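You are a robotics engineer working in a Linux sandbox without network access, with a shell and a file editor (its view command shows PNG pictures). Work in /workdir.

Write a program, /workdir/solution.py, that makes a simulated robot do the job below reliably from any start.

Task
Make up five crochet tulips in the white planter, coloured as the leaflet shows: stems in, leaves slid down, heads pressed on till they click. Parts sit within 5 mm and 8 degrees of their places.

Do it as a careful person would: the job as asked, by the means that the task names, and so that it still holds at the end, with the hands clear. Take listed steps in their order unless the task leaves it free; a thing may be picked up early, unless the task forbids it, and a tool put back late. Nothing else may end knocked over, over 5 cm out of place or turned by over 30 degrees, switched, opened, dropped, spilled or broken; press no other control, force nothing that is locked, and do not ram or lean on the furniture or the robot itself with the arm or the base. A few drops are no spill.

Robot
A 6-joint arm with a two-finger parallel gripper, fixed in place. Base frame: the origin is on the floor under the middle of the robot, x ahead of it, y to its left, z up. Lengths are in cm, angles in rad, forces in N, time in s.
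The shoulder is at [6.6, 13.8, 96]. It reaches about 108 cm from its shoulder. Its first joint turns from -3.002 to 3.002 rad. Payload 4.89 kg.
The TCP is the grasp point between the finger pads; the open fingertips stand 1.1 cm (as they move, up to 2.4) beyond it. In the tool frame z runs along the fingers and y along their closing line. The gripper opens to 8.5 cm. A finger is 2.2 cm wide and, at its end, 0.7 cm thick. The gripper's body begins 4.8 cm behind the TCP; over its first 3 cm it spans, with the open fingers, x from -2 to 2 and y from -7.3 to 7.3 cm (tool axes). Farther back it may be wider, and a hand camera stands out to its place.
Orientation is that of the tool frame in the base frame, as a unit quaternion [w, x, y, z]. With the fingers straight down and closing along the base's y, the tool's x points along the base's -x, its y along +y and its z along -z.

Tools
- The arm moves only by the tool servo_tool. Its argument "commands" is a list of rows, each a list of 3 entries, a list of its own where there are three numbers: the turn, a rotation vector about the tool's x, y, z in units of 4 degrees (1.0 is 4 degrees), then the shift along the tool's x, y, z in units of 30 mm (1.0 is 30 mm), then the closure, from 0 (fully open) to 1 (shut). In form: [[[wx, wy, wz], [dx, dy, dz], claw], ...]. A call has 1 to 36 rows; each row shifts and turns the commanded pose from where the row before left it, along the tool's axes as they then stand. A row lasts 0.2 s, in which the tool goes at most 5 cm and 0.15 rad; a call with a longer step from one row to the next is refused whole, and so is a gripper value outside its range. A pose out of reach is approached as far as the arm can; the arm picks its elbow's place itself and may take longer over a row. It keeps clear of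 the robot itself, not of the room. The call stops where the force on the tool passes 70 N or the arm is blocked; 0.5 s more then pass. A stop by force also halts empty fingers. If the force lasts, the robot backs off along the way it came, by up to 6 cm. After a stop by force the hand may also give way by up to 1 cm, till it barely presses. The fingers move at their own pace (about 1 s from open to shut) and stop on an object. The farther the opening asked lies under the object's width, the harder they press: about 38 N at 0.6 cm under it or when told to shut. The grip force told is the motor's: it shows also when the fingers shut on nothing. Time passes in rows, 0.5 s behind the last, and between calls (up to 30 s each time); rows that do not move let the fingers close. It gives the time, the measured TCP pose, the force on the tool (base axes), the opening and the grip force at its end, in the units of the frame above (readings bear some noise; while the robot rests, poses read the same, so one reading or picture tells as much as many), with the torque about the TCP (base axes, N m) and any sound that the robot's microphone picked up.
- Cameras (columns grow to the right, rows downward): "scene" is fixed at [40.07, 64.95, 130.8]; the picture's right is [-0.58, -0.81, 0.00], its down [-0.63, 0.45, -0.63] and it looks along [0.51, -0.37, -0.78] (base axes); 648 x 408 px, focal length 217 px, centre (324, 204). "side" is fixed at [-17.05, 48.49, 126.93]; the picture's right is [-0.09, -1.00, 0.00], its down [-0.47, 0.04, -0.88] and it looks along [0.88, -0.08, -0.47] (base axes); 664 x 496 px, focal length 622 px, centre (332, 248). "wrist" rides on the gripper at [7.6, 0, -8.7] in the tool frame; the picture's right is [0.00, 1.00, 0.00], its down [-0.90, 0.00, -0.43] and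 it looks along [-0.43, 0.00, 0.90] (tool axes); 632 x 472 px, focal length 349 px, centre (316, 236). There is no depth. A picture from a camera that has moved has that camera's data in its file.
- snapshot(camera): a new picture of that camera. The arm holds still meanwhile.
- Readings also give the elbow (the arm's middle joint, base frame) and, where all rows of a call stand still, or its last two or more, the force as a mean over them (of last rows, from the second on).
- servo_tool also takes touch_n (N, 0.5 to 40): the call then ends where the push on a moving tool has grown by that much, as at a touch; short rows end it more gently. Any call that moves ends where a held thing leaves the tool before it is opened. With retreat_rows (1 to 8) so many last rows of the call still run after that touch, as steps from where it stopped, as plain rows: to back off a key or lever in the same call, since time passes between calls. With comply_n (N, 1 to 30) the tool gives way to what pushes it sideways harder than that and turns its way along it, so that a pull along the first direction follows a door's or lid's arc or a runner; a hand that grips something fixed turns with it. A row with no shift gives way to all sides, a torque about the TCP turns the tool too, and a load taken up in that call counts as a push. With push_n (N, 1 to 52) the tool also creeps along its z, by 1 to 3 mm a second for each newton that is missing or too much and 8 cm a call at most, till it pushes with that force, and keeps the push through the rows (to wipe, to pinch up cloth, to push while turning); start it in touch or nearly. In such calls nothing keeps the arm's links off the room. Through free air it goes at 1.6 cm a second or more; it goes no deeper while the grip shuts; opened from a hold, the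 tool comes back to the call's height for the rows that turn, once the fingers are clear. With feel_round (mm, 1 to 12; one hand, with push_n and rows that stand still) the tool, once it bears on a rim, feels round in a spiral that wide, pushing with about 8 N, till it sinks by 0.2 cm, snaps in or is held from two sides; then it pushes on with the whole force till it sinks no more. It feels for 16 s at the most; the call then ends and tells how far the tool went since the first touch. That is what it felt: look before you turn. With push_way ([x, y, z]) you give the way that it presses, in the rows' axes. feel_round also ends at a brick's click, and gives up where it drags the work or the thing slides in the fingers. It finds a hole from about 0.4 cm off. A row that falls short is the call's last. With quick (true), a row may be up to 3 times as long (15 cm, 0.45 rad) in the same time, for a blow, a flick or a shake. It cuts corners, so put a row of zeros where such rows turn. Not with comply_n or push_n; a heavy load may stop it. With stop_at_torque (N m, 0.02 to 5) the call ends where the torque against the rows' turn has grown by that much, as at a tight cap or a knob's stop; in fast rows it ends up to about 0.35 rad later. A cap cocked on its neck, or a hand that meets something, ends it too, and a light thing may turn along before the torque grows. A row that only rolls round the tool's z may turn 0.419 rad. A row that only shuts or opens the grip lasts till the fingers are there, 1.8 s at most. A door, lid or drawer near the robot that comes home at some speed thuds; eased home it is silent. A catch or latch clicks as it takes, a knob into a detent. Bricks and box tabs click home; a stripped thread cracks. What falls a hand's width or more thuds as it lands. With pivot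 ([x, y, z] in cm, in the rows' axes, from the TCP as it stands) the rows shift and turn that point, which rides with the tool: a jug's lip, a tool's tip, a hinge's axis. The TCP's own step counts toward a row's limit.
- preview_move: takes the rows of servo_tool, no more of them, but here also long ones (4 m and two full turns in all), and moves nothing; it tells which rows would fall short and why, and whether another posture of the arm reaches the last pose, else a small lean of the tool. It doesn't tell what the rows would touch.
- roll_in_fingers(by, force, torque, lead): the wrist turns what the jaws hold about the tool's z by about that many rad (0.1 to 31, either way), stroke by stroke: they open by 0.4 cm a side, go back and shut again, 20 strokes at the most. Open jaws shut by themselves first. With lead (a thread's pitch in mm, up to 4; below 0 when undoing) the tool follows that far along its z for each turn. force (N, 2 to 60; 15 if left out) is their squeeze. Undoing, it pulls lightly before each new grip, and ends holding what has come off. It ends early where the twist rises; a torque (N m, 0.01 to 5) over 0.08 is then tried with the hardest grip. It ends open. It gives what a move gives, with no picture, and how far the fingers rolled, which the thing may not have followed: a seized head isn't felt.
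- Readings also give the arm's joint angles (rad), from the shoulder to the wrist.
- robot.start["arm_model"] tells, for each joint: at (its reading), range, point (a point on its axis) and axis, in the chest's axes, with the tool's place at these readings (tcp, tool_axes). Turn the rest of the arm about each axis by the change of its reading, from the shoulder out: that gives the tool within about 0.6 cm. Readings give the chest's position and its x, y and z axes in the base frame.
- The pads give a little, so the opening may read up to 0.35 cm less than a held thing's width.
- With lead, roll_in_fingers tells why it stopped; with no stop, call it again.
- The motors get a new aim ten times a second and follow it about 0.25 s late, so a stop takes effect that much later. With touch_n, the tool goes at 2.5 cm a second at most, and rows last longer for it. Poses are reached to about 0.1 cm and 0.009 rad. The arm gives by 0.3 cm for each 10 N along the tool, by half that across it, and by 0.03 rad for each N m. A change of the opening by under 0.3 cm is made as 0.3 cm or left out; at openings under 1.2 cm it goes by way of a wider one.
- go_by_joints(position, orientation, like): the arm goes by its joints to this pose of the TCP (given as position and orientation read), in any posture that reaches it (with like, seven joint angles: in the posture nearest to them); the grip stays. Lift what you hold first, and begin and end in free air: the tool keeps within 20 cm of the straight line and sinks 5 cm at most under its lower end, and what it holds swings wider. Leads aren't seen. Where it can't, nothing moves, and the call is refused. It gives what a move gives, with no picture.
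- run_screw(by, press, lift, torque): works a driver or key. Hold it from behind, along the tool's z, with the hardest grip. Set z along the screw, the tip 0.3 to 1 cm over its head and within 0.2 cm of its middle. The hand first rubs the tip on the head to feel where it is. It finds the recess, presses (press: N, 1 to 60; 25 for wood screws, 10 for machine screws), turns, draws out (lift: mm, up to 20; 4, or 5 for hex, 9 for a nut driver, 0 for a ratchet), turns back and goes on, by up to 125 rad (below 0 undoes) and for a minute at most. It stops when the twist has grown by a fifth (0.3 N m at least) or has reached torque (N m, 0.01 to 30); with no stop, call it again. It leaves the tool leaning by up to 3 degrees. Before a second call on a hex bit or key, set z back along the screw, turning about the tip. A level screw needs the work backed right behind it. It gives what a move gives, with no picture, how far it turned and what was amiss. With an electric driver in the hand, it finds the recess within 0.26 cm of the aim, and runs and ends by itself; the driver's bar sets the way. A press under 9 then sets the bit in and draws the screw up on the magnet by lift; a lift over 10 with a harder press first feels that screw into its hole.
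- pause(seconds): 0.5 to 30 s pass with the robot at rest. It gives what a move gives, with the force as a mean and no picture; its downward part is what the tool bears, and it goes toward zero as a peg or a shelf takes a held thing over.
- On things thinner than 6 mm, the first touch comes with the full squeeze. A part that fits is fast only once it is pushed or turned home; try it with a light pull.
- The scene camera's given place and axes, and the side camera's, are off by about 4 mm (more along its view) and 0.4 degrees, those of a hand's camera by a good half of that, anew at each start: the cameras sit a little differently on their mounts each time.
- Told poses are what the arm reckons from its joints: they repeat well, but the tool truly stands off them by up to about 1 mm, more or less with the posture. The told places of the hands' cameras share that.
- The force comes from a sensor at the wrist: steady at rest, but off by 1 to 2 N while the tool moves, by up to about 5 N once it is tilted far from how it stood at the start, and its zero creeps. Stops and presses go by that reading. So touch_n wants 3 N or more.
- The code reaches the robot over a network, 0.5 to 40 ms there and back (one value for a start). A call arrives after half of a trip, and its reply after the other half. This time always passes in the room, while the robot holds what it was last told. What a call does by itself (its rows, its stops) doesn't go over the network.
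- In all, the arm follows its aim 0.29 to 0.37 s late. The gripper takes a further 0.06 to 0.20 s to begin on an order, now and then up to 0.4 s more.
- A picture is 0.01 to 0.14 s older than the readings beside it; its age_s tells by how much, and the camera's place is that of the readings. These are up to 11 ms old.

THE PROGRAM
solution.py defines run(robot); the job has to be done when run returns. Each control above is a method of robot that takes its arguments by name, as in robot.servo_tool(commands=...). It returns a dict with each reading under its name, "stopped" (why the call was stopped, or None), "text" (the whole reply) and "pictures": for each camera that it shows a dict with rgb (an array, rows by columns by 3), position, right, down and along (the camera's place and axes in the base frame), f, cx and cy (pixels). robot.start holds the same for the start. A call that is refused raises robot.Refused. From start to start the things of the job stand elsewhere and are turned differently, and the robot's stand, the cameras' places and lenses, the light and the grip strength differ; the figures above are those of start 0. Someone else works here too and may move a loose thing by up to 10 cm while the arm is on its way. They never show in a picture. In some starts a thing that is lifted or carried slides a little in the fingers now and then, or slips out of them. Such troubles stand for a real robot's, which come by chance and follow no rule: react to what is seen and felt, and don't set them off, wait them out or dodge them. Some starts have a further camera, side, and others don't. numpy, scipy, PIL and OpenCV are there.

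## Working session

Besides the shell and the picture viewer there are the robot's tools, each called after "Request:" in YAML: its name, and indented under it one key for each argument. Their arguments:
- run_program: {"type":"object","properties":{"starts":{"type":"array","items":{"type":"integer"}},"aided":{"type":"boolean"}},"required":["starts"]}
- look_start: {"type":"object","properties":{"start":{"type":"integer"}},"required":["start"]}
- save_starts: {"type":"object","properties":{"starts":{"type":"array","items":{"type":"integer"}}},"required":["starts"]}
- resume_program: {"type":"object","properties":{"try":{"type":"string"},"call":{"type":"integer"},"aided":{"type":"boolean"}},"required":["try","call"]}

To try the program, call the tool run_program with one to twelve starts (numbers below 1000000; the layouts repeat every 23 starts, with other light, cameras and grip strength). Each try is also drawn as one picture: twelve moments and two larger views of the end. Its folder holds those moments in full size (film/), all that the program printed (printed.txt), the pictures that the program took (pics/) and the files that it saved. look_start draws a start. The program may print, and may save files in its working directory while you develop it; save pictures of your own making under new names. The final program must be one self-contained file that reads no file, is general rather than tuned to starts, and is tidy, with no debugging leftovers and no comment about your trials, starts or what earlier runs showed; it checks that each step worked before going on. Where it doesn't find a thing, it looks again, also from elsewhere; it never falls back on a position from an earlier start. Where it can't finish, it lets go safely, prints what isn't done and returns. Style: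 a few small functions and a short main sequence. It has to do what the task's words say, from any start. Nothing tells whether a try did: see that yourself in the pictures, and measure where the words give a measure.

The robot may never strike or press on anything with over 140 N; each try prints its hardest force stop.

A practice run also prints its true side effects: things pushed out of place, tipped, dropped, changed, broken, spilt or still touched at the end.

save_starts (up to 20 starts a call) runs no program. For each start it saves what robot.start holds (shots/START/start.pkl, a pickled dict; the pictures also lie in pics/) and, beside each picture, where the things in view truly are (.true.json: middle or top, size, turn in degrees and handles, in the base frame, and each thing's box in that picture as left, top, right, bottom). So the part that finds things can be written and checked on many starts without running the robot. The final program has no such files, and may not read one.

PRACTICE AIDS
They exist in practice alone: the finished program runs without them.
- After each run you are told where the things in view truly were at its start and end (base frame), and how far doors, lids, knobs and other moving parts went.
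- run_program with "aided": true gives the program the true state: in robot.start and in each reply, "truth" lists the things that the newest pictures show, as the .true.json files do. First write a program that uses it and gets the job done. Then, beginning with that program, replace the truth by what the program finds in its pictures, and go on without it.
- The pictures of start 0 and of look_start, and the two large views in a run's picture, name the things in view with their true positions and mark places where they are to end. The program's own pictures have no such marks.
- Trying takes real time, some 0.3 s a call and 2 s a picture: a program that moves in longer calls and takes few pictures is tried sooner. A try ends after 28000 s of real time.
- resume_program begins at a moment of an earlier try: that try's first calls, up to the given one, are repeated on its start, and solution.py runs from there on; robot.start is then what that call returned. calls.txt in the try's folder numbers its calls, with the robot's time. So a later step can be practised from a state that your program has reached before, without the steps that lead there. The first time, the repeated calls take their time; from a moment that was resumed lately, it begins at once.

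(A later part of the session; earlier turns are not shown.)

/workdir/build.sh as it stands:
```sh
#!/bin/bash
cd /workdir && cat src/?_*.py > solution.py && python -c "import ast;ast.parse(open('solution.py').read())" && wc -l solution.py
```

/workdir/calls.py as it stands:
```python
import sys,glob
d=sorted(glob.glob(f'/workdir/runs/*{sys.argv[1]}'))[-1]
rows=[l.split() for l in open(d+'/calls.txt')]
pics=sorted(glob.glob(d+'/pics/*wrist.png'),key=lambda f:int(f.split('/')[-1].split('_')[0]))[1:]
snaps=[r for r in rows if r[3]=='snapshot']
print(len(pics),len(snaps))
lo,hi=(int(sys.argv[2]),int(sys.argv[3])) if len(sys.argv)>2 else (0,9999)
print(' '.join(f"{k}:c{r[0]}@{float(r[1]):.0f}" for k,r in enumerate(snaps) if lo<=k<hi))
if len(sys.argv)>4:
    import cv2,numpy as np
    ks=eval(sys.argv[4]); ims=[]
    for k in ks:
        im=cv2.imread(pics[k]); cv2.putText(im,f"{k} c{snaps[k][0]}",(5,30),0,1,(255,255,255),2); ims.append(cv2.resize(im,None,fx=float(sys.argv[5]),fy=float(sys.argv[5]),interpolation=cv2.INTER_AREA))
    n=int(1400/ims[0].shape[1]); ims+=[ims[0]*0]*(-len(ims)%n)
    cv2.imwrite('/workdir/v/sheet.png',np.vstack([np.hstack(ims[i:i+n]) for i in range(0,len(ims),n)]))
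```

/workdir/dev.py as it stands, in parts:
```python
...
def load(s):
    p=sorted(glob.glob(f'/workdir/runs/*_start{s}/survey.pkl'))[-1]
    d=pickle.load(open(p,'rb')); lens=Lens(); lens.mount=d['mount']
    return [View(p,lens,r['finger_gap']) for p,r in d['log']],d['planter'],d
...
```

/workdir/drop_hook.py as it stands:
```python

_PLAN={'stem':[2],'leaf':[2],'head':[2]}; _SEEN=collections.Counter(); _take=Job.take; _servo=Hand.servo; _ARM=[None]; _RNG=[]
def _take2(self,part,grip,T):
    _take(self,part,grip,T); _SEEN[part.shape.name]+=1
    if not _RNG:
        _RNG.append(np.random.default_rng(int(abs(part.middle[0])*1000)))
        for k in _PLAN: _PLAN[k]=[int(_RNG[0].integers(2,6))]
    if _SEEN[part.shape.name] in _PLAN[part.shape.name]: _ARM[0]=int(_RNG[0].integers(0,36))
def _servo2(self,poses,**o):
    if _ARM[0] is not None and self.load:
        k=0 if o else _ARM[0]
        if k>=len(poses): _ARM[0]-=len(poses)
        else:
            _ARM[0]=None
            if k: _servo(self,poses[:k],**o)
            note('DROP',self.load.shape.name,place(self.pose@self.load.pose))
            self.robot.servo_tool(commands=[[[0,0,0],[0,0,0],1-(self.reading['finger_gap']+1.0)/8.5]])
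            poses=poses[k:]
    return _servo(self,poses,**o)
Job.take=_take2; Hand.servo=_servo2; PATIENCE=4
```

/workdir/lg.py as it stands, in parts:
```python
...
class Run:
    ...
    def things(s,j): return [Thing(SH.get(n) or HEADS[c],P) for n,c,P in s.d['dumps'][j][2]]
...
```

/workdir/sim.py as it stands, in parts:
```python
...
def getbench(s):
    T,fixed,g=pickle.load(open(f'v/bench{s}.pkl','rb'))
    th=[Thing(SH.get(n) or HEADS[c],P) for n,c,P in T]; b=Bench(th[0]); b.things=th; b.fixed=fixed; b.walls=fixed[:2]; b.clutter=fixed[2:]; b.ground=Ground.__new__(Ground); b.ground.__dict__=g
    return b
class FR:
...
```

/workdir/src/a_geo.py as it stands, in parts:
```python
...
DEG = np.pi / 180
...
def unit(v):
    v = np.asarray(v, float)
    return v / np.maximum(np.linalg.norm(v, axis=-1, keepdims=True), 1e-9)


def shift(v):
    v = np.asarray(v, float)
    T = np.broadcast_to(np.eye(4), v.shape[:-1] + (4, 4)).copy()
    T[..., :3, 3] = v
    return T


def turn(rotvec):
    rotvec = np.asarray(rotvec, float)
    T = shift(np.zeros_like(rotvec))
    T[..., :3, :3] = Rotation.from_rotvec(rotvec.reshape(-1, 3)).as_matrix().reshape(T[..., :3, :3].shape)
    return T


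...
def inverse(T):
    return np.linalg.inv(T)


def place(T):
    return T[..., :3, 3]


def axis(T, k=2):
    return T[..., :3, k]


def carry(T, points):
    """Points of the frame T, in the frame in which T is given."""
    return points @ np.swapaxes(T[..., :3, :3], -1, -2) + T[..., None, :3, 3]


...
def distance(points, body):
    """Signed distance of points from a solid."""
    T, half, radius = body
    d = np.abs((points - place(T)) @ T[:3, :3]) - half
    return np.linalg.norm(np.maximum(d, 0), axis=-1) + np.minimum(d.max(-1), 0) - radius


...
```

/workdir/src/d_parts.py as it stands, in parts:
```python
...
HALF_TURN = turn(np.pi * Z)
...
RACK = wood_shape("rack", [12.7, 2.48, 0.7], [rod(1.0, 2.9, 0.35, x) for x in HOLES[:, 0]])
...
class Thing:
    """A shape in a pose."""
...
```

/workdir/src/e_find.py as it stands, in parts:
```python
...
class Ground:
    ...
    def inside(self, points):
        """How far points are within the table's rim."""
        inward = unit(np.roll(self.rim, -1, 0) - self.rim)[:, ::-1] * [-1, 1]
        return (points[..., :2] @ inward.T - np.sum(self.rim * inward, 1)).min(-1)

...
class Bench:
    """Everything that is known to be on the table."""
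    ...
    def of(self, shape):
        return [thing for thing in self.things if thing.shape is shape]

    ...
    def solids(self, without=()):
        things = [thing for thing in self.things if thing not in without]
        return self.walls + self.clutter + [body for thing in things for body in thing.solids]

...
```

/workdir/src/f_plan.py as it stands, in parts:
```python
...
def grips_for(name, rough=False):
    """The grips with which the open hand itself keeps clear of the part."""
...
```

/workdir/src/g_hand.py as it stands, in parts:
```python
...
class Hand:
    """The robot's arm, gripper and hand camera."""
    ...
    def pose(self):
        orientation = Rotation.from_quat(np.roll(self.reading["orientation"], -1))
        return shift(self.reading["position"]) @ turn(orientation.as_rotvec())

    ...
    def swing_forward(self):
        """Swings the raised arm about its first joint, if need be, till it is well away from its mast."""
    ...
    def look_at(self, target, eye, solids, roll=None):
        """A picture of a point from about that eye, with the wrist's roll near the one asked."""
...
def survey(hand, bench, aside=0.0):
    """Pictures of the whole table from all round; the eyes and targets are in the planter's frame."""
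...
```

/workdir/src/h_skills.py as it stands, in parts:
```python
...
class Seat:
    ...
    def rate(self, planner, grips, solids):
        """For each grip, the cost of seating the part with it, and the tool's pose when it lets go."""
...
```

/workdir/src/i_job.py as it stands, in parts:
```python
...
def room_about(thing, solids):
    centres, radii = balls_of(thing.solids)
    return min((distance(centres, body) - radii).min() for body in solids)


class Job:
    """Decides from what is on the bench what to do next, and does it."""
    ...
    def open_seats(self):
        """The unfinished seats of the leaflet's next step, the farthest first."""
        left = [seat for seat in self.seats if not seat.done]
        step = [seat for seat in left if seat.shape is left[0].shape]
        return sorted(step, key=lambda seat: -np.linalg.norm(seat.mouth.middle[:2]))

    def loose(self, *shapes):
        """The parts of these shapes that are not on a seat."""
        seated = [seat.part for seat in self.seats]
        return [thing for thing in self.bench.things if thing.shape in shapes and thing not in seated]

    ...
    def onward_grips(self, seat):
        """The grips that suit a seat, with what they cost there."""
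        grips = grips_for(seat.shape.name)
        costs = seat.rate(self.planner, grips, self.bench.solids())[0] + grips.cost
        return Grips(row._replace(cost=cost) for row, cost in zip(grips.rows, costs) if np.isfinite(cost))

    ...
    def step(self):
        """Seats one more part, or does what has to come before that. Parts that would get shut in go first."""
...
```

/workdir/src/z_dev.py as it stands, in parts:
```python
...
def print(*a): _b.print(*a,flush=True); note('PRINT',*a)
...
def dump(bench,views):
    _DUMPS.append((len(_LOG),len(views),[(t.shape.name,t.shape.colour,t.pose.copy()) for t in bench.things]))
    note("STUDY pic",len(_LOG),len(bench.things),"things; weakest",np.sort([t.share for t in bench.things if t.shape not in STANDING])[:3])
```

```bash
cd /workdir && cat > rnd.py <<'E'
from sim import *
import os
LAY=[s for s in range(23) if os.path.exists(f'v/bench{s}.pkl')]
B={s:getbench(s) for s in LAY}; ST={s:pickle.load(open(f'shots/{s}/start.pkl','rb')) for s in LAY}
def tableframe(b):
    T=b.walls[1][0]; R=sorted(b.of(RACK),key=lambda t:(inverse(b.planter.pose)@t.pose)[0,3])
    F=T.copy(); F[:3,3]=(place(R[0].pose)+place(R[1].pose))/2; return F
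TF={s:tableframe(B[s]) for s in LAY}
def racks(b): return sorted(b.of(RACK),key=lambda t:(inverse(b.planter.pose)@t.pose)[0,3])
def case(n):
    rng=np.random.default_rng(n); s=LAY[rng.integers(len(LAY))]; s2=LAY[rng.integers(len(LAY))]; b=getbench(s)
    M=shift(np.append(rng.normal(size=2)*1.5,0))@TF[s2]@turn(rng.normal()*2*DEG*Z)@inverse(TF[s]); M[2,3]=0
    for t in b.things: t.pose=M@t.pose
    b.walls=[(M@T,h,r) for T,h,r in b.walls]; b.clutter=[(M@T,h,r) for T,h,r in b.clutter]; g=b.ground
    g.cells=carry(M,g.cells.reshape(-1,3)).reshape(g.cells.shape); g.origin=M@g.origin; g.rim=carry(M,np.c_[g.rim,0*g.rim[:,0]])[:,:2]
    F=M@TF[s]; loose=[t for t in b.things if t.shape.name in('leaf','head')]; b.things=[t for t in b.things if t not in loose]
    for t in loose:
        for _ in range(500):
            d=LAY[rng.integers(len(LAY))]; c=[x for x in B[d].things if x.shape.name==t.shape.name]; x=c[rng.integers(len(c))]
            low=min(carry(x.pose,cl)[:,2].min() for _,cl in x.shape.pieces)-B[d].level
            near=np.argmin([distance(place(x.pose),r.solids[0]) for r in racks(B[d])]); rk=racks(B[d])[near]
            if low>0.5 or room_about(x,rk.solids)<-0.05:
                if room_about(x,rk.solids)>0.3: continue
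                r2=racks(b)[near].pose; r1=rk.pose
                if axis(inverse(F)@r2,0)[0]*axis(inverse(TF[d])@r1,0)[0]<0: r2=r2@HALF_TURN
                P=r2@inverse(r1)@x.pose; skip=[racks(b)[near]]
            else:
                P=F@inverse(TF[d])@x.pose; P[2,3]=x.pose[2,3]-B[d].level+b.level; c=Thing(t.shape,P).middle
                P=shift(c+np.append(rng.normal(size=2)*1.5,0))@turn(rng.normal()*25*DEG*Z)@shift(-c)@P; skip=[]
            th=Thing(t.shape,P)
            if room_about(th,b.solids(skip))>MINROOM and b.ground.inside(th.middle)>2.5: break
        b.things.append(th)
    r=FR(ST[s2]); h=r.h=Hand(r); h.reading=dict(h.reading,text=''); h.planner.level=b.level; h.look=lambda:True
    return h,b,Job(h,b),(s,s2)
MINROOM=0.5
def one(n):
    import sim; OUT=sim.OUT=[]; t=time.time(); h,b,j,d=case(n); ok=True
    try:
        h.swing_forward(); p=b.planter.middle; h.look_at(p,p+38*Z-22*unit(p*[1,1,0]),[]); V=survey(h,Bench(b.planter)); OUT.append(f'v{len(V)}')
        for _ in range(45):
            if all(x.done for x in j.seats): break
            j.step()
        else: ok=False; OUT.append('LOOP')
    except Trouble as e:
        ok=False; OUT.append('!!! '+str(e))
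        pickle.dump(([(t.shape.name,t.shape.colour,t.pose) for t in b.things],h.pose,h.gap,h.load and h.load.pose,getattr(h,'goal',None)),open(f'v/rfail{n}.pkl','wb'))
        for p in j.loose(j.open_seats()[0].shape) if 'no grip' in str(e) else ():
            G=grips_for(p.shape.name); L=inverse(b.planter.pose)@p.pose
            OUT.append(f"\n    at {place(L)} up {axis(L)} x {axis(L,0)} reach {np.linalg.norm((p.middle-h.planner.arm.shoulder)[:2]):.0f} free {np.isfinite(h.planner.rate(G,p,[],2.5)[0]).sum()} walls {np.isfinite(h.planner.rate(G,p,b.walls,2.5)[0]).sum()} all {np.isfinite(h.planner.rate(G,p,b.solids([p]),2.5)[0]).sum()} onward {len(j.onward_grips(j.open_seats()[0]).rows)}")
    sh=np.round(carry(inverse(b.planter.pose),h.planner.arm.shoulder[None])[0][:2])
    short=[x for x in OUT if x.startswith(('SHIFT','v'))] if ok else OUT
    return n,ok,f"{n} {d} sh{sh} [{time.time()-t:.0f}s] "+' '.join(short)
if __name__=='__main__':
    from multiprocessing import Pool
    with Pool(int(sys.argv[2])) as p:
        for n,ok,txt in p.imap_unordered(one,eval(sys.argv[1])): print('ok ' if ok else 'BAD',txt,flush=True)
E
export OMP_NUM_THREADS=1 OPENBLAS_NUM_THREADS=1; timeout 570 python rnd.py "range(32)" 2 2>&1 | cut -c1-260
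```

```text
ok  0 (18, 14) sh[-39. -73.] [23s] v11 SHIFT-head(1.87ro)
ok  1 (10, 11) sh[-60. -40.] [34s] v11 SHIFT-head(1.91ro) SHIFT-head(3.27)
ok  2 (18, 5) sh[-64. -62.] [27s] v11 SHIFT-head(2.14ro) SHIFT-head(1.94ro) SHIFT-head(2.35)
ok  3 (17, 1) sh[-53. -69.] [23s] v11 SHIFT-leaf(1.0)
ok  4 (15, 20) sh[-61. -62.] [29s] v11 SHIFT-head(1.33) SHIFT-head(1.94ro) SHIFT-leaf(1.18) SHIFT-head(2.35)
ok  5 (14, 17) sh[-62. -48.] [24s] v11 SHIFT-head(1.54)
ok  7 (20, 13) sh[-63. -54.] [21s] v11
ok  6 (9, 11) sh[-64. -40.] [26s] v11 SHIFT-head(4.0)
ok  8 (15, 7) sh[-58. -55.] [24s] v11
ok  9 (9, 19) sh[-69. -49.] [31s] v11 SHIFT-leaf(1.16) SHIFT-leaf(1.79) SHIFT-leaf(1.64) SHIFT-head(2.2)
ok  10 (17, 22) sh[-60. -68.] [25s] v11 SHIFT-leaf(1.44)
ok  11 (2, 2) sh[-68. -47.] [27s] v11 SHIFT-head(1.92ro) SHIFT-head(2.51)
ok  12 (13, 5) sh[-74. -55.] [27s] v11 SHIFT-head(1.9ro) SHIFT-leaf(1.12) SHIFT-leaf(4.56pi)
ok  13 (19, 19) sh[-63. -44.] [24s] v11
ok  14 (3, 18) sh[-63. -59.] [26s] v11 SHIFT-head(1.7) SHIFT-leaf(2.82ro)
ok  15 (20, 15) sh[-61. -60.] [24s] v11
ok  16 (11, 12) sh[-68. -51.] [27s] v11 SHIFT-head(2.23ro) SHIFT-head(2.13ro) SHIFT-head(1.74)
ok  17 (16, 18) sh[-65. -58.] [26s] v11 SHIFT-head(1.91) SHIFT-head(2.14ro) SHIFT-head(2.07ro)
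ok  18 (19, 8) sh[-56. -54.] [22s] v11
ok  19 (12, 9) sh[-61. -59.] [27s] v11 SHIFT-head(3.36) SHIFT-leaf(1.89) SHIFT-leaf(1.13) SHIFT-head(2.17)
ok  20 (19, 6) sh[-57. -50.] [20s] v11
ok  21 (6, 17) sh[-68. -49.] [23s] v11
ok  22 (16, 8) sh[-64. -54.] [29s] v11 SHIFT-head(1.61) SHIFT-head(1.45)
ok  23 (0, 15) sh[-60. -59.] [25s] v11 SHIFT-head(2.42)
ok  24 (8, 7) sh[-60. -60.] [27s] v11 SHIFT-head(1.97ro) SHIFT-head(3.57)
ok  25 (11, 3) sh[-53. -67.] [24s] v11 SHIFT-head(2.58ro) SHIFT-head(2.19)
ok  26 (18, 10) sh[-53. -48.] [25s] v11 SHIFT-head(2.26ro) SHIFT-head(1.72)
ok  27 (0, 15) sh[-61. -58.] [24s] v11 SHIFT-leaf(2.4ro) SHIFT-head(2.06) SHIFT-head(2.5)
ok  28 (14, 18) sh[-60. -57.] [29s] v11 SHIFT-head(1.36) SHIFT-leaf(2.24) SHIFT-head(2.3)
ok  29 (20, 1) sh[-57. -64.] [29s] v11 SHIFT-head(1.96ro) SHIFT-leaf(1.16) SHIFT-head(2.08)
ok  30 (2, 5) sh[-66. -60.] [31s] v11 SHIFT-head(1.75) SHIFT-head(1.88ro) SHIFT-head(1.91ro) SHIFT-leaf(2.6) SHIFT-leaf(1.35)
ok  31 (12, 19) sh[-61. -55.] [32s] v11 SHIFT-head(2.03ro) SHIFT-leaf(0.99) SHIFT-head(1.8) SHIFT-head(2.4)
```

```bash
cd /workdir && sed -i 's/^MINROOM=0.5/MINROOM=0.15/' rnd.py && export OMP_NUM_THREADS=1 OPENBLAS_NUM_THREADS=1; nohup python rnd.py "range(100,260)" 2 > v/rnd1.txt 2>&1 &
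cd /workdir && ./build.sh && cat drop_hook.py >> solution.py
```

```text
1933 solution.py
```

Request:
run_program:
  starts: [432,433,434,435,436,437,438,439]

```text
start 432: the program ran to its end; ended at 1177 s after 606 calls; force stops 0; side effects: none; picture: runs/038_start432/film.png
truly, at the start (base frame, cm): white planter middle [64.5, -60.5, 76.7], turned -90.0 degrees; tulip stem middle [61.4, -36.3, 81.5], turned 178.0 degrees; leaf pair middle [44.5, -63.3, 78.1], turned 65.0 degrees; tulip stem middle [61.2, -41.5, 81.5], turned 178.0 degrees; leaf pair middle [63.0, -80.7, 78.1], turned -162.0 degrees; tulip stem middle [66.6, -36.5, 81.5], turned 178.0 degrees; leaf pair middle [59.9, -77.8, 76.1], turned 81.0 degrees; tulip stem middle [66.4, -41.7, 81.5], turned 178.0 degrees; leaf pair middle [70.6, -59.7, 78.1], turned 90.0 degrees; tulip stem middle [71.7, -39.3, 81.5], turned 178.0 degrees; leaf pair middle [48.1, -80.7, 78.1], turned 30.0 degrees; pink tulip head middle [63.6, -26.9, 75.8], turned 165.0 degrees; yellow tulip head middle [52.5, -54.6, 77.8], turned -180.0 degrees; red tulip head middle [56.8, -41.6, 75.8], turned 10.0 degrees; yellow tulip head middle [54.5, -28.2, 75.8], turned 109.0 degrees; pink tulip head middle [46.5, -49.2, 75.8], turned 59.0 degrees
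truly, at the end (base frame, cm): white planter middle [64.6, -60.5, 76.7], turned -90.0 degrees; tulip stem middle [64.6, -60.4, 82.7], turned -163.0 degrees; leaf pair middle [64.6, -70.9, 83.3], turned 0.0 degrees; tulip stem middle [64.5, -70.9, 82.7], turned 130.0 degrees; leaf pair middle [64.6, -65.7, 83.3], turned 179.0 degrees; tulip stem middle [64.6, -55.2, 82.7], turned 173.0 degrees; leaf pair middle [64.6, -50.0, 83.3], turned 1.0 degrees; tulip stem middle [64.6, -50.1, 82.7], turned -132.0 degrees; leaf pair middle [64.6, -55.2, 83.3], turned 179.0 degrees; tulip stem middle [64.6, -65.7, 82.7], turned 93.0 degrees; leaf pair middle [64.6, -60.5, 83.3], turned 2.0 degrees; pink tulip head middle [64.6, -50.1, 91.1], turned 131.0 degrees; yellow tulip head middle [64.6, -65.7, 91.1], turned -14.0 degrees; red tulip head middle [64.6, -60.4, 91.1], turned 50.0 degrees; yellow tulip head middle [64.6, -55.2, 91.1], turned 149.0 degrees; pink tulip head middle [64.5, -70.9, 91.1], turned -97.0 degrees
Looking again: the part has slipped out of the fingers
Looking again: the part has slipped out of the fingers
Looking again: the part has slipped out of the fingers

start 433: the program ran to its end; ended at 1045 s after 577 calls; force stops 0; side effects: none; picture: runs/038_start433/film.png
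truly, at the start (base frame, cm): white planter middle [54.5, -64.2, 76.7], turned -90.0 degrees; tulip stem middle [55.0, -41.0, 81.5], turned 180.0 degrees; leaf pair middle [42.5, -67.4, 79.5], turned 0.0 degrees; tulip stem middle [55.0, -46.2, 81.5], turned 180.0 degrees; leaf pair middle [37.6, -74.1, 78.1], turned 95.0 degrees; tulip stem middle [60.2, -41.1, 81.5], turned 180.0 degrees; leaf pair middle [52.0, -84.1, 78.1], turned -149.0 degrees; tulip stem middle [60.2, -46.3, 81.5], turned 180.0 degrees; leaf pair middle [42.5, -83.0, 79.5], turned 0.0 degrees; tulip stem middle [65.4, -43.7, 81.5], turned 180.0 degrees; leaf pair middle [41.5, -91.6, 78.1], turned -9.0 degrees; pink tulip head middle [48.7, -60.5, 75.8], turned 10.0 degrees; yellow tulip head middle [36.5, -49.8, 75.8], turned 26.0 degrees; red tulip head middle [52.6, -34.0, 75.8], turned 89.0 degrees; yellow tulip head middle [44.4, -33.2, 75.8], turned 58.0 degrees; pink tulip head middle [65.7, -55.5, 75.8], turned 137.0 degrees
truly, at the end (base frame, cm): white planter middle [54.5, -64.2, 76.7], turned -90.0 degrees; tulip stem middle [54.5, -64.1, 82.7], turned 180.0 degrees; leaf pair middle [54.5, -69.3, 83.3], turned -1.0 degrees; tulip stem middle [54.6, -58.9, 82.7], turned -144.0 degrees; leaf pair middle [54.6, -64.1, 83.3], turned -178.0 degrees; tulip stem middle [54.5, -69.4, 82.7], turned -150.0 degrees; leaf pair middle [54.6, -58.9, 83.3], turned 179.0 degrees; tulip stem middle [54.5, -74.6, 82.7], turned 119.0 degrees; leaf pair middle [54.6, -53.7, 83.3], turned 0.0 degrees; tulip stem middle [54.6, -53.7, 82.7], turned -145.0 degrees; leaf pair middle [54.5, -74.6, 83.3], turned -1.0 degrees; pink tulip head middle [54.5, -74.6, 91.1], turned -116.0 degrees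; yellow tulip head middle [54.5, -69.4, 91.1], turned 92.0 degrees; red tulip head middle [54.5, -64.1, 91.1], turned 153.0 degrees; yellow tulip head middle [54.6, -58.9, 91.1], turned 119.0 degrees; pink tulip head middle [54.6, -53.8, 91.1], turned 128.0 degrees
Looking again: the part has slipped out of the fingers
Looking again: the part has slipped out of the fingers
Looking again: the part has slipped out of the fingers

start 434: the program ran to its end; ended at 485 s after 226 calls; force stops 0; side effects: none; picture: runs/038_start434/film.png
truly, at the start (base frame, cm): white planter middle [69.3, -60.3, 76.7], turned -88.0 degrees; tulip stem middle [64.5, -35.2, 81.5], turned 176.0 degrees; leaf pair middle [61.0, -65.8, 78.1], turned -88.0 degrees; tulip stem middle [64.1, -40.4, 81.5], turned 176.0 degrees; leaf pair middle [50.7, -70.1, 78.1], turned -90.0 degrees; tulip stem middle [69.6, -35.6, 81.5], turned 176.0 degrees; leaf pair middle [70.2, -81.1, 78.1], turned 133.0 degrees; tulip stem middle [69.2, -40.8, 81.5], turned 176.0 degrees; leaf pair middle [59.1, -75.8, 79.5], turned 15.0 degrees; tulip stem middle [74.6, -38.6, 81.5], turned 176.0 degrees; leaf pair middle [55.0, -87.5, 78.1], turned -120.0 degrees; pink tulip head middle [68.1, -26.0, 75.8], turned 124.0 degrees; yellow tulip head middle [51.4, -30.2, 75.8], turned -93.0 degrees; red tulip head middle [52.3, -54.5, 75.8], turned -153.0 degrees; yellow tulip head middle [63.4, -56.4, 75.7], turned 4.0 degrees; pink tulip head middle [79.9, -54.2, 75.8], turned -160.0 degrees
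truly, at the end (base frame, cm): white planter middle [70.6, -60.2, 76.7], turned -83.0 degrees; tulip stem middle [71.3, -65.4, 82.7], turned 97.0 degrees; leaf pair middle [60.9, -65.7, 78.1], turned -81.0 degrees; tulip stem middle [64.1, -40.4, 81.5], turned 176.0 degrees; leaf pair middle [50.7, -70.1, 78.1], turned -90.0 degrees; tulip stem middle [75.9, -23.5, 74.4], turned -104.0 degrees; leaf pair middle [88.9, -19.6, 78.1], turned -144.0 degrees; tulip stem middle [69.2, -40.8, 81.5], turned 176.0 degrees; leaf pair middle [59.1, -75.8, 79.5], turned 15.0 degrees; tulip stem middle [71.9, -70.5, 82.7], turned -60.0 degrees; leaf pair middle [55.0, -87.5, 78.1], turned -120.0 degrees; pink tulip head middle [68.1, -26.0, 75.8], turned 124.0 degrees; yellow tulip head middle [51.4, -30.2, 75.8], turned -93.0 degrees; red tulip head middle [52.3, -54.5, 75.8], turned -153.0 degrees; yellow tulip head middle [83.2, -28.3, 75.8], turned 20.0 degrees; pink tulip head middle [79.9, -54.2, 75.8], turned -160.0 degrees
Looking again: the part has slipped out of the fingers
Looking again: the part has slipped out of the fingers
Looking again: the part has shifted in the fingers
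Looking again: a stem is not where it was
Not done: the stem of tulip 1, the stem of tulip 2, the stem of tulip 3, the leaf of tulip 1, the leaf of tulip 2, the leaf of tulip 3, the leaf of tulip 4, the leaf of tulip 5, the head of tulip 3, the head of tulip 2, the head of tulip 4, the head of tulip 1, the head of tulip 5

start 435: the program ran to its end; ended at 1097 s after 527 calls; force stops 0; side effects: none; picture: runs/038_start435/film.png
truly, at the start (base frame, cm): white planter middle [22.8, -71.3, 76.7], turned -134.0 degrees; tulip stem middle [39.0, -54.3, 81.5], turned 144.0 degrees; leaf pair middle [35.3, -73.6, 78.1], turned 31.0 degrees; tulip stem middle [35.9, -58.5, 81.5], turned 144.0 degrees; leaf pair middle [23.4, -84.6, 78.1], turned -134.0 degrees; tulip stem middle [43.2, -57.4, 81.5], turned 144.0 degrees; leaf pair middle [7.8, -85.9, 78.1], turned 44.0 degrees; tulip stem middle [40.1, -61.6, 81.5], turned 144.0 degrees; leaf pair middle [-0.3, -74.4, 78.1], turned -6.0 degrees; tulip stem middle [45.9, -62.5, 81.5], turned 144.0 degrees; leaf pair middle [-8.5, -80.8, 78.1], turned 73.0 degrees; pink tulip head middle [14.9, -58.9, 75.8], turned -175.0 degrees; yellow tulip head middle [32.5, -81.6, 75.8], turned -83.0 degrees; red tulip head middle [47.1, -49.1, 75.8], turned -116.0 degrees; yellow tulip head middle [43.0, -44.0, 75.8], turned 94.0 degrees; pink tulip head middle [27.5, -43.7, 75.8], turned -77.0 degrees
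truly, at the end (base frame, cm): white planter middle [22.9, -71.3, 76.7], turned -134.0 degrees; tulip stem middle [30.1, -63.9, 82.7], turned 172.0 degrees; leaf pair middle [26.5, -67.5, 83.3], turned 138.0 degrees; tulip stem middle [22.9, -71.3, 82.7], turned 7.0 degrees; leaf pair middle [30.1, -63.8, 83.3], turned -46.0 degrees; tulip stem middle [19.2, -75.0, 82.7], turned 28.0 degrees; leaf pair middle [19.3, -75.1, 83.3], turned -45.0 degrees; tulip stem middle [26.5, -67.6, 82.7], turned 67.0 degrees; leaf pair middle [15.7, -78.8, 83.3], turned 136.0 degrees; tulip stem middle [15.6, -78.8, 82.7], turned 97.0 degrees; leaf pair middle [22.9, -71.3, 83.3], turned 135.0 degrees; pink tulip head middle [30.1, -63.9, 91.1], turned 0.0 degrees; yellow tulip head middle [26.5, -67.6, 91.1], turned 84.0 degrees; red tulip head middle [22.9, -71.3, 91.1], turned 94.0 degrees; yellow tulip head middle [19.2, -75.0, 91.1], turned 31.0 degrees; pink tulip head middle [15.6, -78.8, 91.1], turned -7.0 degrees
Looking again: the part has slipped out of the fingers
Looking again: the part has slipped out of the fingers
Looking again: the part has slipped out of the fingers

start 436: the program ran to its end; ended at 852 s after 397 calls; force stops 0; side effects: none; picture: runs/038_start436/film.png
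truly, at the start (base frame, cm): white planter middle [69.5, -60.5, 76.7], turned -90.0 degrees; tulip stem middle [65.8, -35.9, 81.5], turned 180.0 degrees; leaf pair middle [59.9, -87.3, 78.1], turned 171.0 degrees; tulip stem middle [65.8, -41.1, 81.5], turned 180.0 degrees; leaf pair middle [63.2, -58.1, 78.1], turned -88.0 degrees; tulip stem middle [71.0, -35.9, 81.5], turned 180.0 degrees; leaf pair middle [69.2, -83.6, 78.1], turned -162.0 degrees; tulip stem middle [71.0, -41.1, 81.5], turned 180.0 degrees; leaf pair middle [50.3, -77.4, 75.2], turned -82.0 degrees; tulip stem middle [76.2, -38.5, 81.5], turned 180.0 degrees; leaf pair middle [57.5, -83.2, 79.5], turned 0.0 degrees; pink tulip head middle [66.0, -25.8, 75.8], turned 22.0 degrees; yellow tulip head middle [50.7, -51.9, 75.8], turned 130.0 degrees; red tulip head middle [76.2, -29.3, 75.8], turned 124.0 degrees; yellow tulip head middle [77.2, -57.0, 75.8], turned -80.0 degrees; pink tulip head middle [78.8, -49.1, 75.8], turned 11.0 degrees
truly, at the end (base frame, cm): white planter middle [68.4, -55.9, 76.7], turned -91.0 degrees; tulip stem middle [68.5, -50.7, 82.7], turned 178.0 degrees; leaf pair middle [76.8, -45.5, 75.9], turned 170.0 degrees; tulip stem middle [68.6, -45.5, 82.7], turned -173.0 degrees; leaf pair middle [63.2, -58.1, 78.1], turned -88.0 degrees; tulip stem middle [68.2, -55.7, 82.7], turned 134.0 degrees; leaf pair middle [78.6, -55.7, 75.2], turned -76.0 degrees; tulip stem middle [68.2, -66.3, 82.7], turned -99.0 degrees; leaf pair middle [50.3, -77.4, 75.2], turned -82.0 degrees; tulip stem middle [75.0, -54.8, 76.0], turned -176.0 degrees; leaf pair middle [68.2, -66.2, 83.3], turned -1.0 degrees; pink tulip head middle [66.0, -25.8, 75.8], turned 22.0 degrees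; yellow tulip head middle [50.7, -51.9, 75.8], turned 130.0 degrees; red tulip head middle [76.2, -29.3, 75.8], turned 124.0 degrees; yellow tulip head middle [83.4, -23.2, 75.8], turned -162.0 degrees; pink tulip head middle [79.2, -50.3, 75.8], turned -76.0 degrees
Looking again: a rack is not where it was
Looking again: the part has slipped out of the fingers
Looking again: the part has slipped out of the fingers
Looking again: the part has slipped out of the fingers
Looking again: a planter is not where it was
Looking again: a planter is not where it was
Not done: the stem of tulip 1, the stem of tulip 2, the stem of tulip 3, the stem of tulip 4, the stem of tulip 5, the leaf of tulip 1, the leaf of tulip 2, the leaf of tulip 3, the leaf of tulip 4, the leaf of tulip 5, the head of tulip 3, the head of tulip 2, the head of tulip 4, the head of tulip 1, the head of tulip 5

start 437: the program ran to its end; ended at 1146 s after 594 calls; force stops 0; side effects: none; picture: runs/038_start437/film.png
truly, at the start (base frame, cm): white planter middle [67.2, 45.3, 76.7], turned -45.0 degrees; tulip stem middle [47.3, 61.4, 81.5], turned -135.0 degrees; leaf pair middle [72.3, 49.5, 78.1], turned -50.0 degrees; tulip stem middle [51.0, 57.7, 81.5], turned -135.0 degrees; leaf pair middle [60.0, 32.1, 79.5], turned -178.0 degrees; tulip stem middle [51.0, 65.1, 81.5], turned -135.0 degrees; leaf pair middle [80.9, 33.8, 78.1], turned -128.0 degrees; tulip stem middle [54.7, 61.4, 81.5], turned -135.0 degrees; leaf pair middle [83.4, 26.9, 78.1], turned -31.0 degrees; tulip stem middle [56.5, 66.9, 81.5], turned -135.0 degrees; leaf pair middle [80.8, 21.7, 78.1], turned 131.0 degrees; pink tulip head middle [36.7, 60.5, 75.8], turned 78.0 degrees;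 yellow tulip head middle [55.9, 48.1, 75.8], turned 13.0 degrees; red tulip head middle [45.3, 68.7, 75.8], turned 129.0 degrees; yellow tulip head middle [37.8, 49.9, 75.8], turned -100.0 degrees; pink tulip head middle [43.6, 43.1, 75.8], turned 62.0 degrees
truly, at the end (base frame, cm): white planter middle [67.2, 45.3, 76.7], turned -45.0 degrees; tulip stem middle [70.8, 41.6, 82.7], turned -150.0 degrees; leaf pair middle [67.2, 45.3, 83.3], turned 43.0 degrees; tulip stem middle [59.9, 52.7, 82.7], turned -142.0 degrees; leaf pair middle [59.9, 52.7, 83.3], turned 39.0 degrees; tulip stem middle [67.2, 45.3, 82.7], turned -163.0 degrees; leaf pair middle [63.6, 48.9, 83.3], turned -134.0 degrees; tulip stem middle [63.6, 48.9, 82.7], turned -127.0 degrees; leaf pair middle [74.6, 37.9, 83.3], turned -136.0 degrees; tulip stem middle [74.5, 37.9, 82.7], turned -163.0 degrees; leaf pair middle [70.8, 41.6, 83.3], turned 45.0 degrees; pink tulip head middle [59.9, 52.7, 91.1], turned 104.0 degrees; yellow tulip head middle [70.8, 41.6, 91.1], turned -174.0 degrees; red tulip head middle [67.2, 45.3, 91.1], turned -120.0 degrees; yellow tulip head middle [63.6, 48.9, 91.1], turned 146.0 degrees; pink tulip head middle [74.6, 37.8, 91.1], turned -63.0 degrees
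Looking again: the part has slipped out of the fingers
Looking again: the part has slipped out of the fingers
Looking again: a leaf is not where it was
Looking again: the part has slipped out of the fingers

start 438: the program ran to its end; ended at 539 s after 281 calls; force stops 1, the hardest at 71 N; side effects: none; picture: runs/038_start438/film.png
truly, at the start (base frame, cm): white planter middle [69.5, -60.5, 76.7], turned -90.0 degrees; tulip stem middle [65.6, -32.8, 81.5], turned 177.0 degrees; leaf pair middle [55.4, -62.2, 79.5], turned 2.0 degrees; tulip stem middle [65.3, -38.0, 81.5], turned 177.0 degrees; leaf pair middle [61.9, -71.0, 76.1], turned -51.0 degrees; tulip stem middle [70.8, -33.1, 81.5], turned 177.0 degrees; leaf pair middle [57.8, -84.1, 79.5], turned -74.0 degrees; tulip stem middle [70.5, -38.3, 81.5], turned 177.0 degrees; leaf pair middle [51.0, -83.3, 78.1], turned 140.0 degrees; tulip stem middle [75.8, -36.0, 81.5], turned 177.0 degrees; leaf pair middle [67.3, -83.4, 78.1], turned 56.0 degrees; pink tulip head middle [53.3, -26.8, 75.8], turned 163.0 degrees; yellow tulip head middle [62.6, -25.2, 75.8], turned 115.0 degrees; red tulip head middle [77.3, -58.1, 75.8], turned 7.0 degrees; yellow tulip head middle [56.6, -47.1, 77.2], turned 154.0 degrees; pink tulip head middle [51.4, -35.5, 75.8], turned 126.0 degrees
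truly, at the end (base frame, cm): white planter middle [69.5, -60.5, 76.7], turned -90.0 degrees; tulip stem middle [69.5, -65.7, 82.7], turned 152.0 degrees; leaf pair middle [55.4, -62.2, 79.5], turned 2.0 degrees; tulip stem middle [69.5, -70.9, 82.7], turned 135.0 degrees; leaf pair middle [61.9, -71.0, 76.1], turned -51.0 degrees; tulip stem middle [69.5, -55.3, 82.7], turned 175.0 degrees; leaf pair middle [57.8, -84.1, 79.5], turned -74.0 degrees; tulip stem middle [77.2, -49.8, 77.7], turned 152.0 degrees; leaf pair middle [51.0, -83.3, 78.1], turned 140.0 degrees; tulip stem middle [69.5, -60.5, 82.7], turned 81.0 degrees; leaf pair middle [73.6, -25.3, 78.1], turned 110.0 degrees; pink tulip head middle [53.3, -26.8, 75.8], turned 163.0 degrees; yellow tulip head middle [62.6, -25.2, 75.8], turned 115.0 degrees; red tulip head middle [81.8, -30.5, 75.8], turned -43.0 degrees; yellow tulip head middle [56.6, -47.1, 77.2], turned 154.0 degrees; pink tulip head middle [51.4, -35.5, 75.8], turned 126.0 degrees
Looking again: the part has shifted in the fingers
Looking again: the hand met something on its way
Looking again: something is in the way of putting the part down
Looking again: the stem has not stayed where it was put
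Not done: the leaf of tulip 1, the leaf of tulip 2, the leaf of tulip 3, the leaf of tulip 4, the leaf of tulip 5, the head of tulip 3, the head of tulip 2, the head of tulip 4, the head of tulip 1, the head of tulip 5

start 439: the program ran to its end; ended at 1236 s after 643 calls; force stops 0; side effects: none; picture: runs/038_start439/film.png
truly, at the start (base frame, cm): white planter middle [49.5, -70.5, 76.7], turned -90.0 degrees; tulip stem middle [48.6, -46.2, 81.5], turned 178.0 degrees; leaf pair middle [34.6, -97.8, 78.1], turned 72.0 degrees; tulip stem middle [48.5, -51.4, 81.5], turned 178.0 degrees; leaf pair middle [57.5, -67.7, 78.1], turned 71.0 degrees; tulip stem middle [53.8, -46.4, 81.5], turned 178.0 degrees; leaf pair middle [37.4, -84.8, 79.5], turned 3.0 degrees; tulip stem middle [53.7, -51.6, 81.5], turned 178.0 degrees; leaf pair middle [41.8, -75.6, 78.1], turned 107.0 degrees; tulip stem middle [59.0, -49.1, 81.5], turned 178.0 degrees; leaf pair middle [51.7, -88.0, 78.1], turned -1.0 degrees; pink tulip head middle [31.1, -48.0, 75.8], turned 138.0 degrees; yellow tulip head middle [38.3, -61.9, 77.2], turned 11.0 degrees; red tulip head middle [34.7, -37.4, 75.8], turned -153.0 degrees; yellow tulip head middle [31.8, -56.6, 75.9], turned 178.0 degrees; pink tulip head middle [43.3, -39.8, 75.8], turned -21.0 degrees
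truly, at the end (base frame, cm): white planter middle [49.7, -70.4, 76.7], turned -89.0 degrees; tulip stem middle [49.6, -60.1, 82.7], turned 152.0 degrees; leaf pair middle [49.7, -70.5, 83.3], turned -175.0 degrees; tulip stem middle [49.7, -65.3, 82.7], turned 105.0 degrees; leaf pair middle [49.6, -65.3, 83.3], turned 180.0 degrees; tulip stem middle [49.8, -70.4, 82.7], turned 132.0 degrees; leaf pair middle [49.8, -80.8, 83.3], turned 0.0 degrees; tulip stem middle [49.8, -75.6, 82.7], turned 112.0 degrees; leaf pair middle [49.6, -60.0, 83.3], turned 0.0 degrees; tulip stem middle [49.8, -80.8, 82.7], turned 142.0 degrees; leaf pair middle [49.8, -75.6, 83.3], turned 1.0 degrees; pink tulip head middle [49.5, -60.0, 91.1], turned 116.0 degrees; yellow tulip head middle [49.8, -75.6, 91.1], turned 104.0 degrees; red tulip head middle [49.7, -70.4, 91.1], turned 143.0 degrees; yellow tulip head middle [49.6, -65.2, 91.1], turned -123.0 degrees; pink tulip head middle [49.8, -80.8, 91.1], turned 88.0 degrees
Looking again: the part has slipped out of the fingers
Looking again: the part has slipped out of the fingers
Looking again: the leaf has been moved
Looking again: the part has slipped out of the fingers
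```

```bash
cd /workdir && grep -v "  row" runs/038_start438/notes.txt | cut -c1-200 | tail -42; echo; grep -v "  row" runs/038_start434/notes.txt | cut -c1-200 | head -70
```

```text
 grasp 0.8 28.5 [ 0.05 -0.02 -0.01] [-0.3, -0.8, 0.3]
 load [-0.04  0.02 -0.06] [ 0.04 -0.62  0.02] [ 0.9 88. ]
 mouth [ 0.03 -0.02  0.  ] [ 0.89 24.  ]
 peck [0. 0.] [-0.02  0.01 -1.47] [0.0, -0.7, 0.4] 
 home [-0.01 -0.04  0.08] [0.3, -0.8, 1.4] 
 left [ 0.05 -0.   -0.01] [-0.19  0.1  -0.08] [ 0.77 27.  ]
PLACE stem 0 grip 12 [0.27 0.27 0.  ] t 288.8
 look stem [ 70.44 -38.3   82.35] [-0.02 -0.04  0.  ] [ 0.82 31.  ]
 grasp 0.76 28.7 [ 0.03 -0.01 -0.02] [0.0, -0.4, 0.5]
DROP stem [ 70.42 -38.24  77.93]
 load [ 0.57  0.21 -0.2 ] [-5.22 17.52  1.51] [  0.37 105.  ]
 mouth [ 0.03 -0.01 -0.01] [ 0.88 23.  ]
 peck [0. 0.] [-0.19 -0.58  3.15] [0.2, -1.0, 0.9] 
 load [ 0.55 -0.22 -0.22] [ 4.58 17.68 -3.3 ] [  0.42 100.  ]
 mouth [ 0.05 -0.02 -0.02] [ 0.67 27.  ]
 peck [0. 0.] [-0.05 -0.18  3.41] [-0.4, -1.0, 0.9] 
 load [ 0.04 -0.34 -0.17] [ 4.46  1.42 -3.39] [  0.32 112.  ]
  slid [-0.31  0.04 -6.16] [  0.03 131.86  -1.37] 0.5
 mouth [0.06 0.   0.01] [ 0.62 31.  ]
PRINT Looking again: the part has shifted in the fingers
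 load [ 0.04 -0.    0.02] [0.08 1.39 0.01] [0.57 4.  ]
STUDY pic 52 18 things; weakest [0.62 0.81 0.81]
STOPPED clock: 374.2 | position: [87.21, -19.04, 89.15] | orientation: [-0.018, 0.909, 0.416, -0.002] | wrist_force: [0.1, 1.0, 5.8] | moment: [0.16, 0.17, -0.01] | finger_gap: 0.72 | grasp_force: 29.
PRINT Looking again: the hand met something on its way
 load [0. 0. 0.] [-0. -0. -0.] [0. 4.]
  slid [-1.19 -0.03  8.22] [   0.15 -160.44    1.33] 0.8
STUDY pic 63 18 things; weakest [0.71 0.79 0.83]
 load [-0.14 -0.02  0.03] [ 0.43 -4.16  0.05] [ 0.91 41.  ]
PRINT Looking again: something is in the way of putting the part down
 load [-0.1   0.02 -0.08] [-0.32  0.13  0.04] [  0.91 164.  ]
STUDY pic 75 18 things; weakest [0.7  0.81 0.85]
 load [-0.05  0.02  0.12] [-0.26 -0.19  0.1 ] [ 0.94 84.  ]
 mouth [ 0.03 -0.02 -0.02] [ 0.88 22.  ]
 peck [0. 0.] [-0.07 -0.29  1.75] [-0.3, -1.3, 0.9] 
 load [ 0.34  0.11 -0.01] [-2.01  8.18  0.37] [ 0.89 92.  ]
 mouth [ 0.02 -0.03 -0.02] [ 0.88 22.  ]
 peck [0. 0.] [ 0.11  0.11 -1.38] [0.4, -1.3, 0.8] 
 home [ 0.08 -0.   -0.21] [0.8, -1.1, 1.3] 
 left [-0.09 -0.06  0.04] [ 0.34 -0.55  0.19] [ 0.04 42.  ]
PRINT Looking again: the stem has not stayed where it was put
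PRINT Not done: the leaf of tulip 1, the leaf of tulip 2, the leaf of tulip 3, the leaf of tulip 4, the leaf of tulip 5, the head of tulip 3, the head of tulip 2, the head of tulip 4, the head of tuli
END 539.5

STUDY pic 12 19 things; weakest [0.76 0.76 0.82]
SHIFT head [ 63.39 -56.31  75.76] to [ 83.1  -28.31  77.22] 2.26 82 rough 0 0.0
 look head [ 63.39 -56.31  75.76] [-0.05 -0.03  0.01] [ 0.89 33.  ]
 grasp 4.91 29.7 [-0.08  0.06 -0.05] [0.6, 0.3, 0.0]
 load [-0.03  0.01  0.13] [0.93 0.21 1.08] [ 0.96 66.  ]
 down [-0.04 -0.05 -0.01]
 left [-0.05 -0.04  0.01] [ 0.42  0.17 -0.91] [ 0.92 49.  ]
SHIFT leaf [ 70.2  -81.09  75.37] to [ 86.14 -21.22  81.12] 2.98 58 plain 0 0.0
 look leaf [ 70.2  -81.09  75.37] [-0.   -0.01  0.  ] [ 0.93 84.  ]
 grasp 0.2 23.5 [ 0.03 -0.04  0.06] [-0.5, -0.8, 0.1]
 load [0.23 0.11 0.24] [-2.13  0.74 -1.97] [  0.96 110.  ]
 down [0.   0.02 0.06]
 left [0.1  0.05 0.04] [ 0.01 -0.04  0.5 ] [ 0.93 85.  ]
PLACE stem 4 grip 0 [0.35 0.37 0.06] t 131.5
 look stem [ 74.61 -38.57  82.32] [-0.08 -0.03  0.01] [ 0.81 45.  ]
 grasp 0.77 30.0 [ 0.01 -0.02 -0.  ] [0.5, -0.8, 0.2]
 load [ 0.02  0.01 -0.13] [-0.03 -0.57  0.01] [  0.93 100.  ]
 mouth [ 0.05 -0.01  0.01] [ 0.9 26. ]
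 peck [0. 0.] [ 0.04 -0.04 -1.36] [-0.2, -1.3, 0.4] 
 home [0.05 0.02 0.1 ] [0.0, -1.1, 0.1] 
 left [0.06 0.01 0.02] [ 0.5  -0.13 -0.51] [ 0.91 42.  ]
PLACE stem 3 grip 13 [0.34 0.28 0.06] t 174.4
 look stem [ 64.45 -35.2   82.32] [ 0.01  0.02 -0.  ] [ 0.74 16.  ]
 grasp 0.8 29.5 [-0.06  0.05  0.02] [0.8, 0.0, 0.4]
 load [ 0.    0.01 -0.09] [ 0.05 -0.11 -0.  ] [ 0.88 38.  ]
 mouth [0.01 0.   0.01] [ 0.88 23.  ]
 peck [0. 0.] [ 0.04 -0.01 -1.32] [0.2, -0.6, -0.3] 
 home [ 0.03 -0.01  0.04] [0.4, -0.5, 0.4] 
 left [ 0.08  0.   -0.  ] [-0.11  0.04  3.54] [ 0.68 16.  ]
PLACE stem 2 grip 13 [0.34 0.28 0.06] t 214.4
 look stem [ 69.63 -35.59  82.32] [-0.01  0.02 -0.  ] [ 0.74 16.  ]
 grasp 0.8 29.9 [0.08 0.09 0.02] [0.2, 0.7, -0.2]
DROP stem [ 70.14 -59.25  82.89]
PRINT Looking again: the part has slipped out of the fingers
STUDY pic 39 19 things; weakest [0.77 0.78 0.82]
SHIFT stem [ 62.25 -64.74  74.37] to [ 56.05 -23.93  76.9 ] 11.65 0 pinch 0 0.4
 look stem [ 62.25 -64.74  74.37] [ 0.06 -0.07  0.02] [ 0.73 72.  ]
 grasp 1.09 30.0 [-0.17  0.02 -0.09] [0.8, -2.0, 6.0]
STOPPED clock: 311.7 | position: [62.5, -59.36, 78.7] | orientation: [0.331, 0.358, 0.862, -0.137] | wrist_force: [-0.3, -1.0, -0.5] | moment: [0.09, -0.05, 0.05] | finger_gap: 0.0 | grasp_force: 24.4
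PRINT Looking again: the part has slipped out of the fingers
STUDY pic 51 19 things; weakest [0.8  0.85 0.85]
SHIFT stem [ 64.21 -64.49  74.38] to [ 54.92 -22.87  77.06] 10.1 0 pinch 0 0.4
 look stem [ 64.21 -64.49  74.38] [ 0.04 -0.04  0.01] [ 0.86 56.  ]
 grasp 0.88 29.4 [ 0.01 -0.   -0.12] [-2.7, 0.7, 4.8]
 load [ 0.01  0.03 -0.01] [0.49 0.27 0.92] [ 0.47 12.  ]
  slid [ 2.87 -0.1   2.01] [ 1.46 27.26  1.22] 0.71
PRINT Looking again: the part has shifted in the fingers
 load [-0.05 -0.03  0.03] [ 0.12 -0.28  0.06] [ 0.75 45.  ]
STUDY pic 64 18 things; weakest [0.63 0.75 0.79]
 load [-0.06 -0.01  0.05] [-0.02 -0.29 -0.06] [ 0.56 13.  ]
 down [ 0.01 -0.02 -0.36]
 left [ 0.09  0.63 -0.01] [ 0.12  0.11 -9.2 ] [ 0.63 24.  ]
PLACE stem 2 grip 13 [0.35 0.28 0.06] t 477.9
PRINT Looking again: a stem is not where it was
PRINT Not done: the stem of tulip 1, the stem of tulip 2, the stem of tulip 3, the leaf of tulip 1, the leaf of tulip 2, the leaf of tulip 3, the leaf of tulip 4, the leaf of tulip 5, the head of tuli
END 484.6
```

```bash
cd /workdir && cat lg.py ld.py; python calls.py 038_start438 34 53 "[35,36,37,38,39,40,41,42]" 0.55
```

```text
from dev import *
from PIL import Image
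SH={'block':BLOCK,'rack':RACK,'planter':PLANTER,'stem':STEM,'leaf':LEAF}
class Run:
    def __init__(s,name):
        s.dir=sorted(glob.glob(f'/workdir/runs/*{name}'))[-1]; s.d=pickle.load(open(s.dir+'/log.pkl','rb')); s.lens=Lens(); s.lens.mount=s.d['mount']; s.lens.cast=s.d['cast']
        s.files=sorted(glob.glob(s.dir+'/pics/*wrist.png'),key=lambda f:int(f.split('/')[-1].split('_')[0])); s.files=s.files[len(s.files)-len(s.d['log']):]
    def view(s,k):
        p,r,l=s.d['log'][k]; return View(dict(p,rgb=np.array(Image.open(s.files[k]).convert('RGB'))),s.lens,r['finger_gap'])
    def load(s,k):
        l=s.d['log'][k][2]; return l and Thing(SH.get(l[0]) or HEADS[l[1]],l[2])
    def things(s,j): return [Thing(SH.get(n) or HEADS[c],P) for n,c,P in s.d['dumps'][j][2]]
    def views(s,j):
        n,c,_=s.d['dumps'][j]; return [s.view(k) for k in range(n-c,n)]
    def at(s,t): return int(np.argmin([abs(r['clock']-t) for _,r,_ in s.d['log']]))
import glob,re,collections,sys
for f in sorted(glob.glob('runs/*/notes.txt')):
    if int(f[5:8])<19: continue
    L=open(f).read().split('\n'); k=''
    for i,l in enumerate(L):
        if l.startswith(('PLACE','SHIFT')): k=' '.join(l.split()[:2])
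        if l.startswith(' load'):
            s,n=map(float,re.findall(r'\[([^\]]*)\]',l)[-1].split()); j=i+1
            while L[j].startswith('  slid'): s=float(L[j].split()[-1]); j+=1
            if s<0.62: print(f[5:-10],k,s,n,'|',L[j][:60])
81 81
34:c151@292 35:c159@304 36:c161@306 37:c167@316 38:c169@317 39:c175@326 40:c177@328 41:c179@335 42:c181@337 43:c183@340 44:c185@343 45:c187@346 46:c189@352 47:c191@354 48:c193@357 49:c195@359 50:c197@364 51:c199@366 52:c203@381
```

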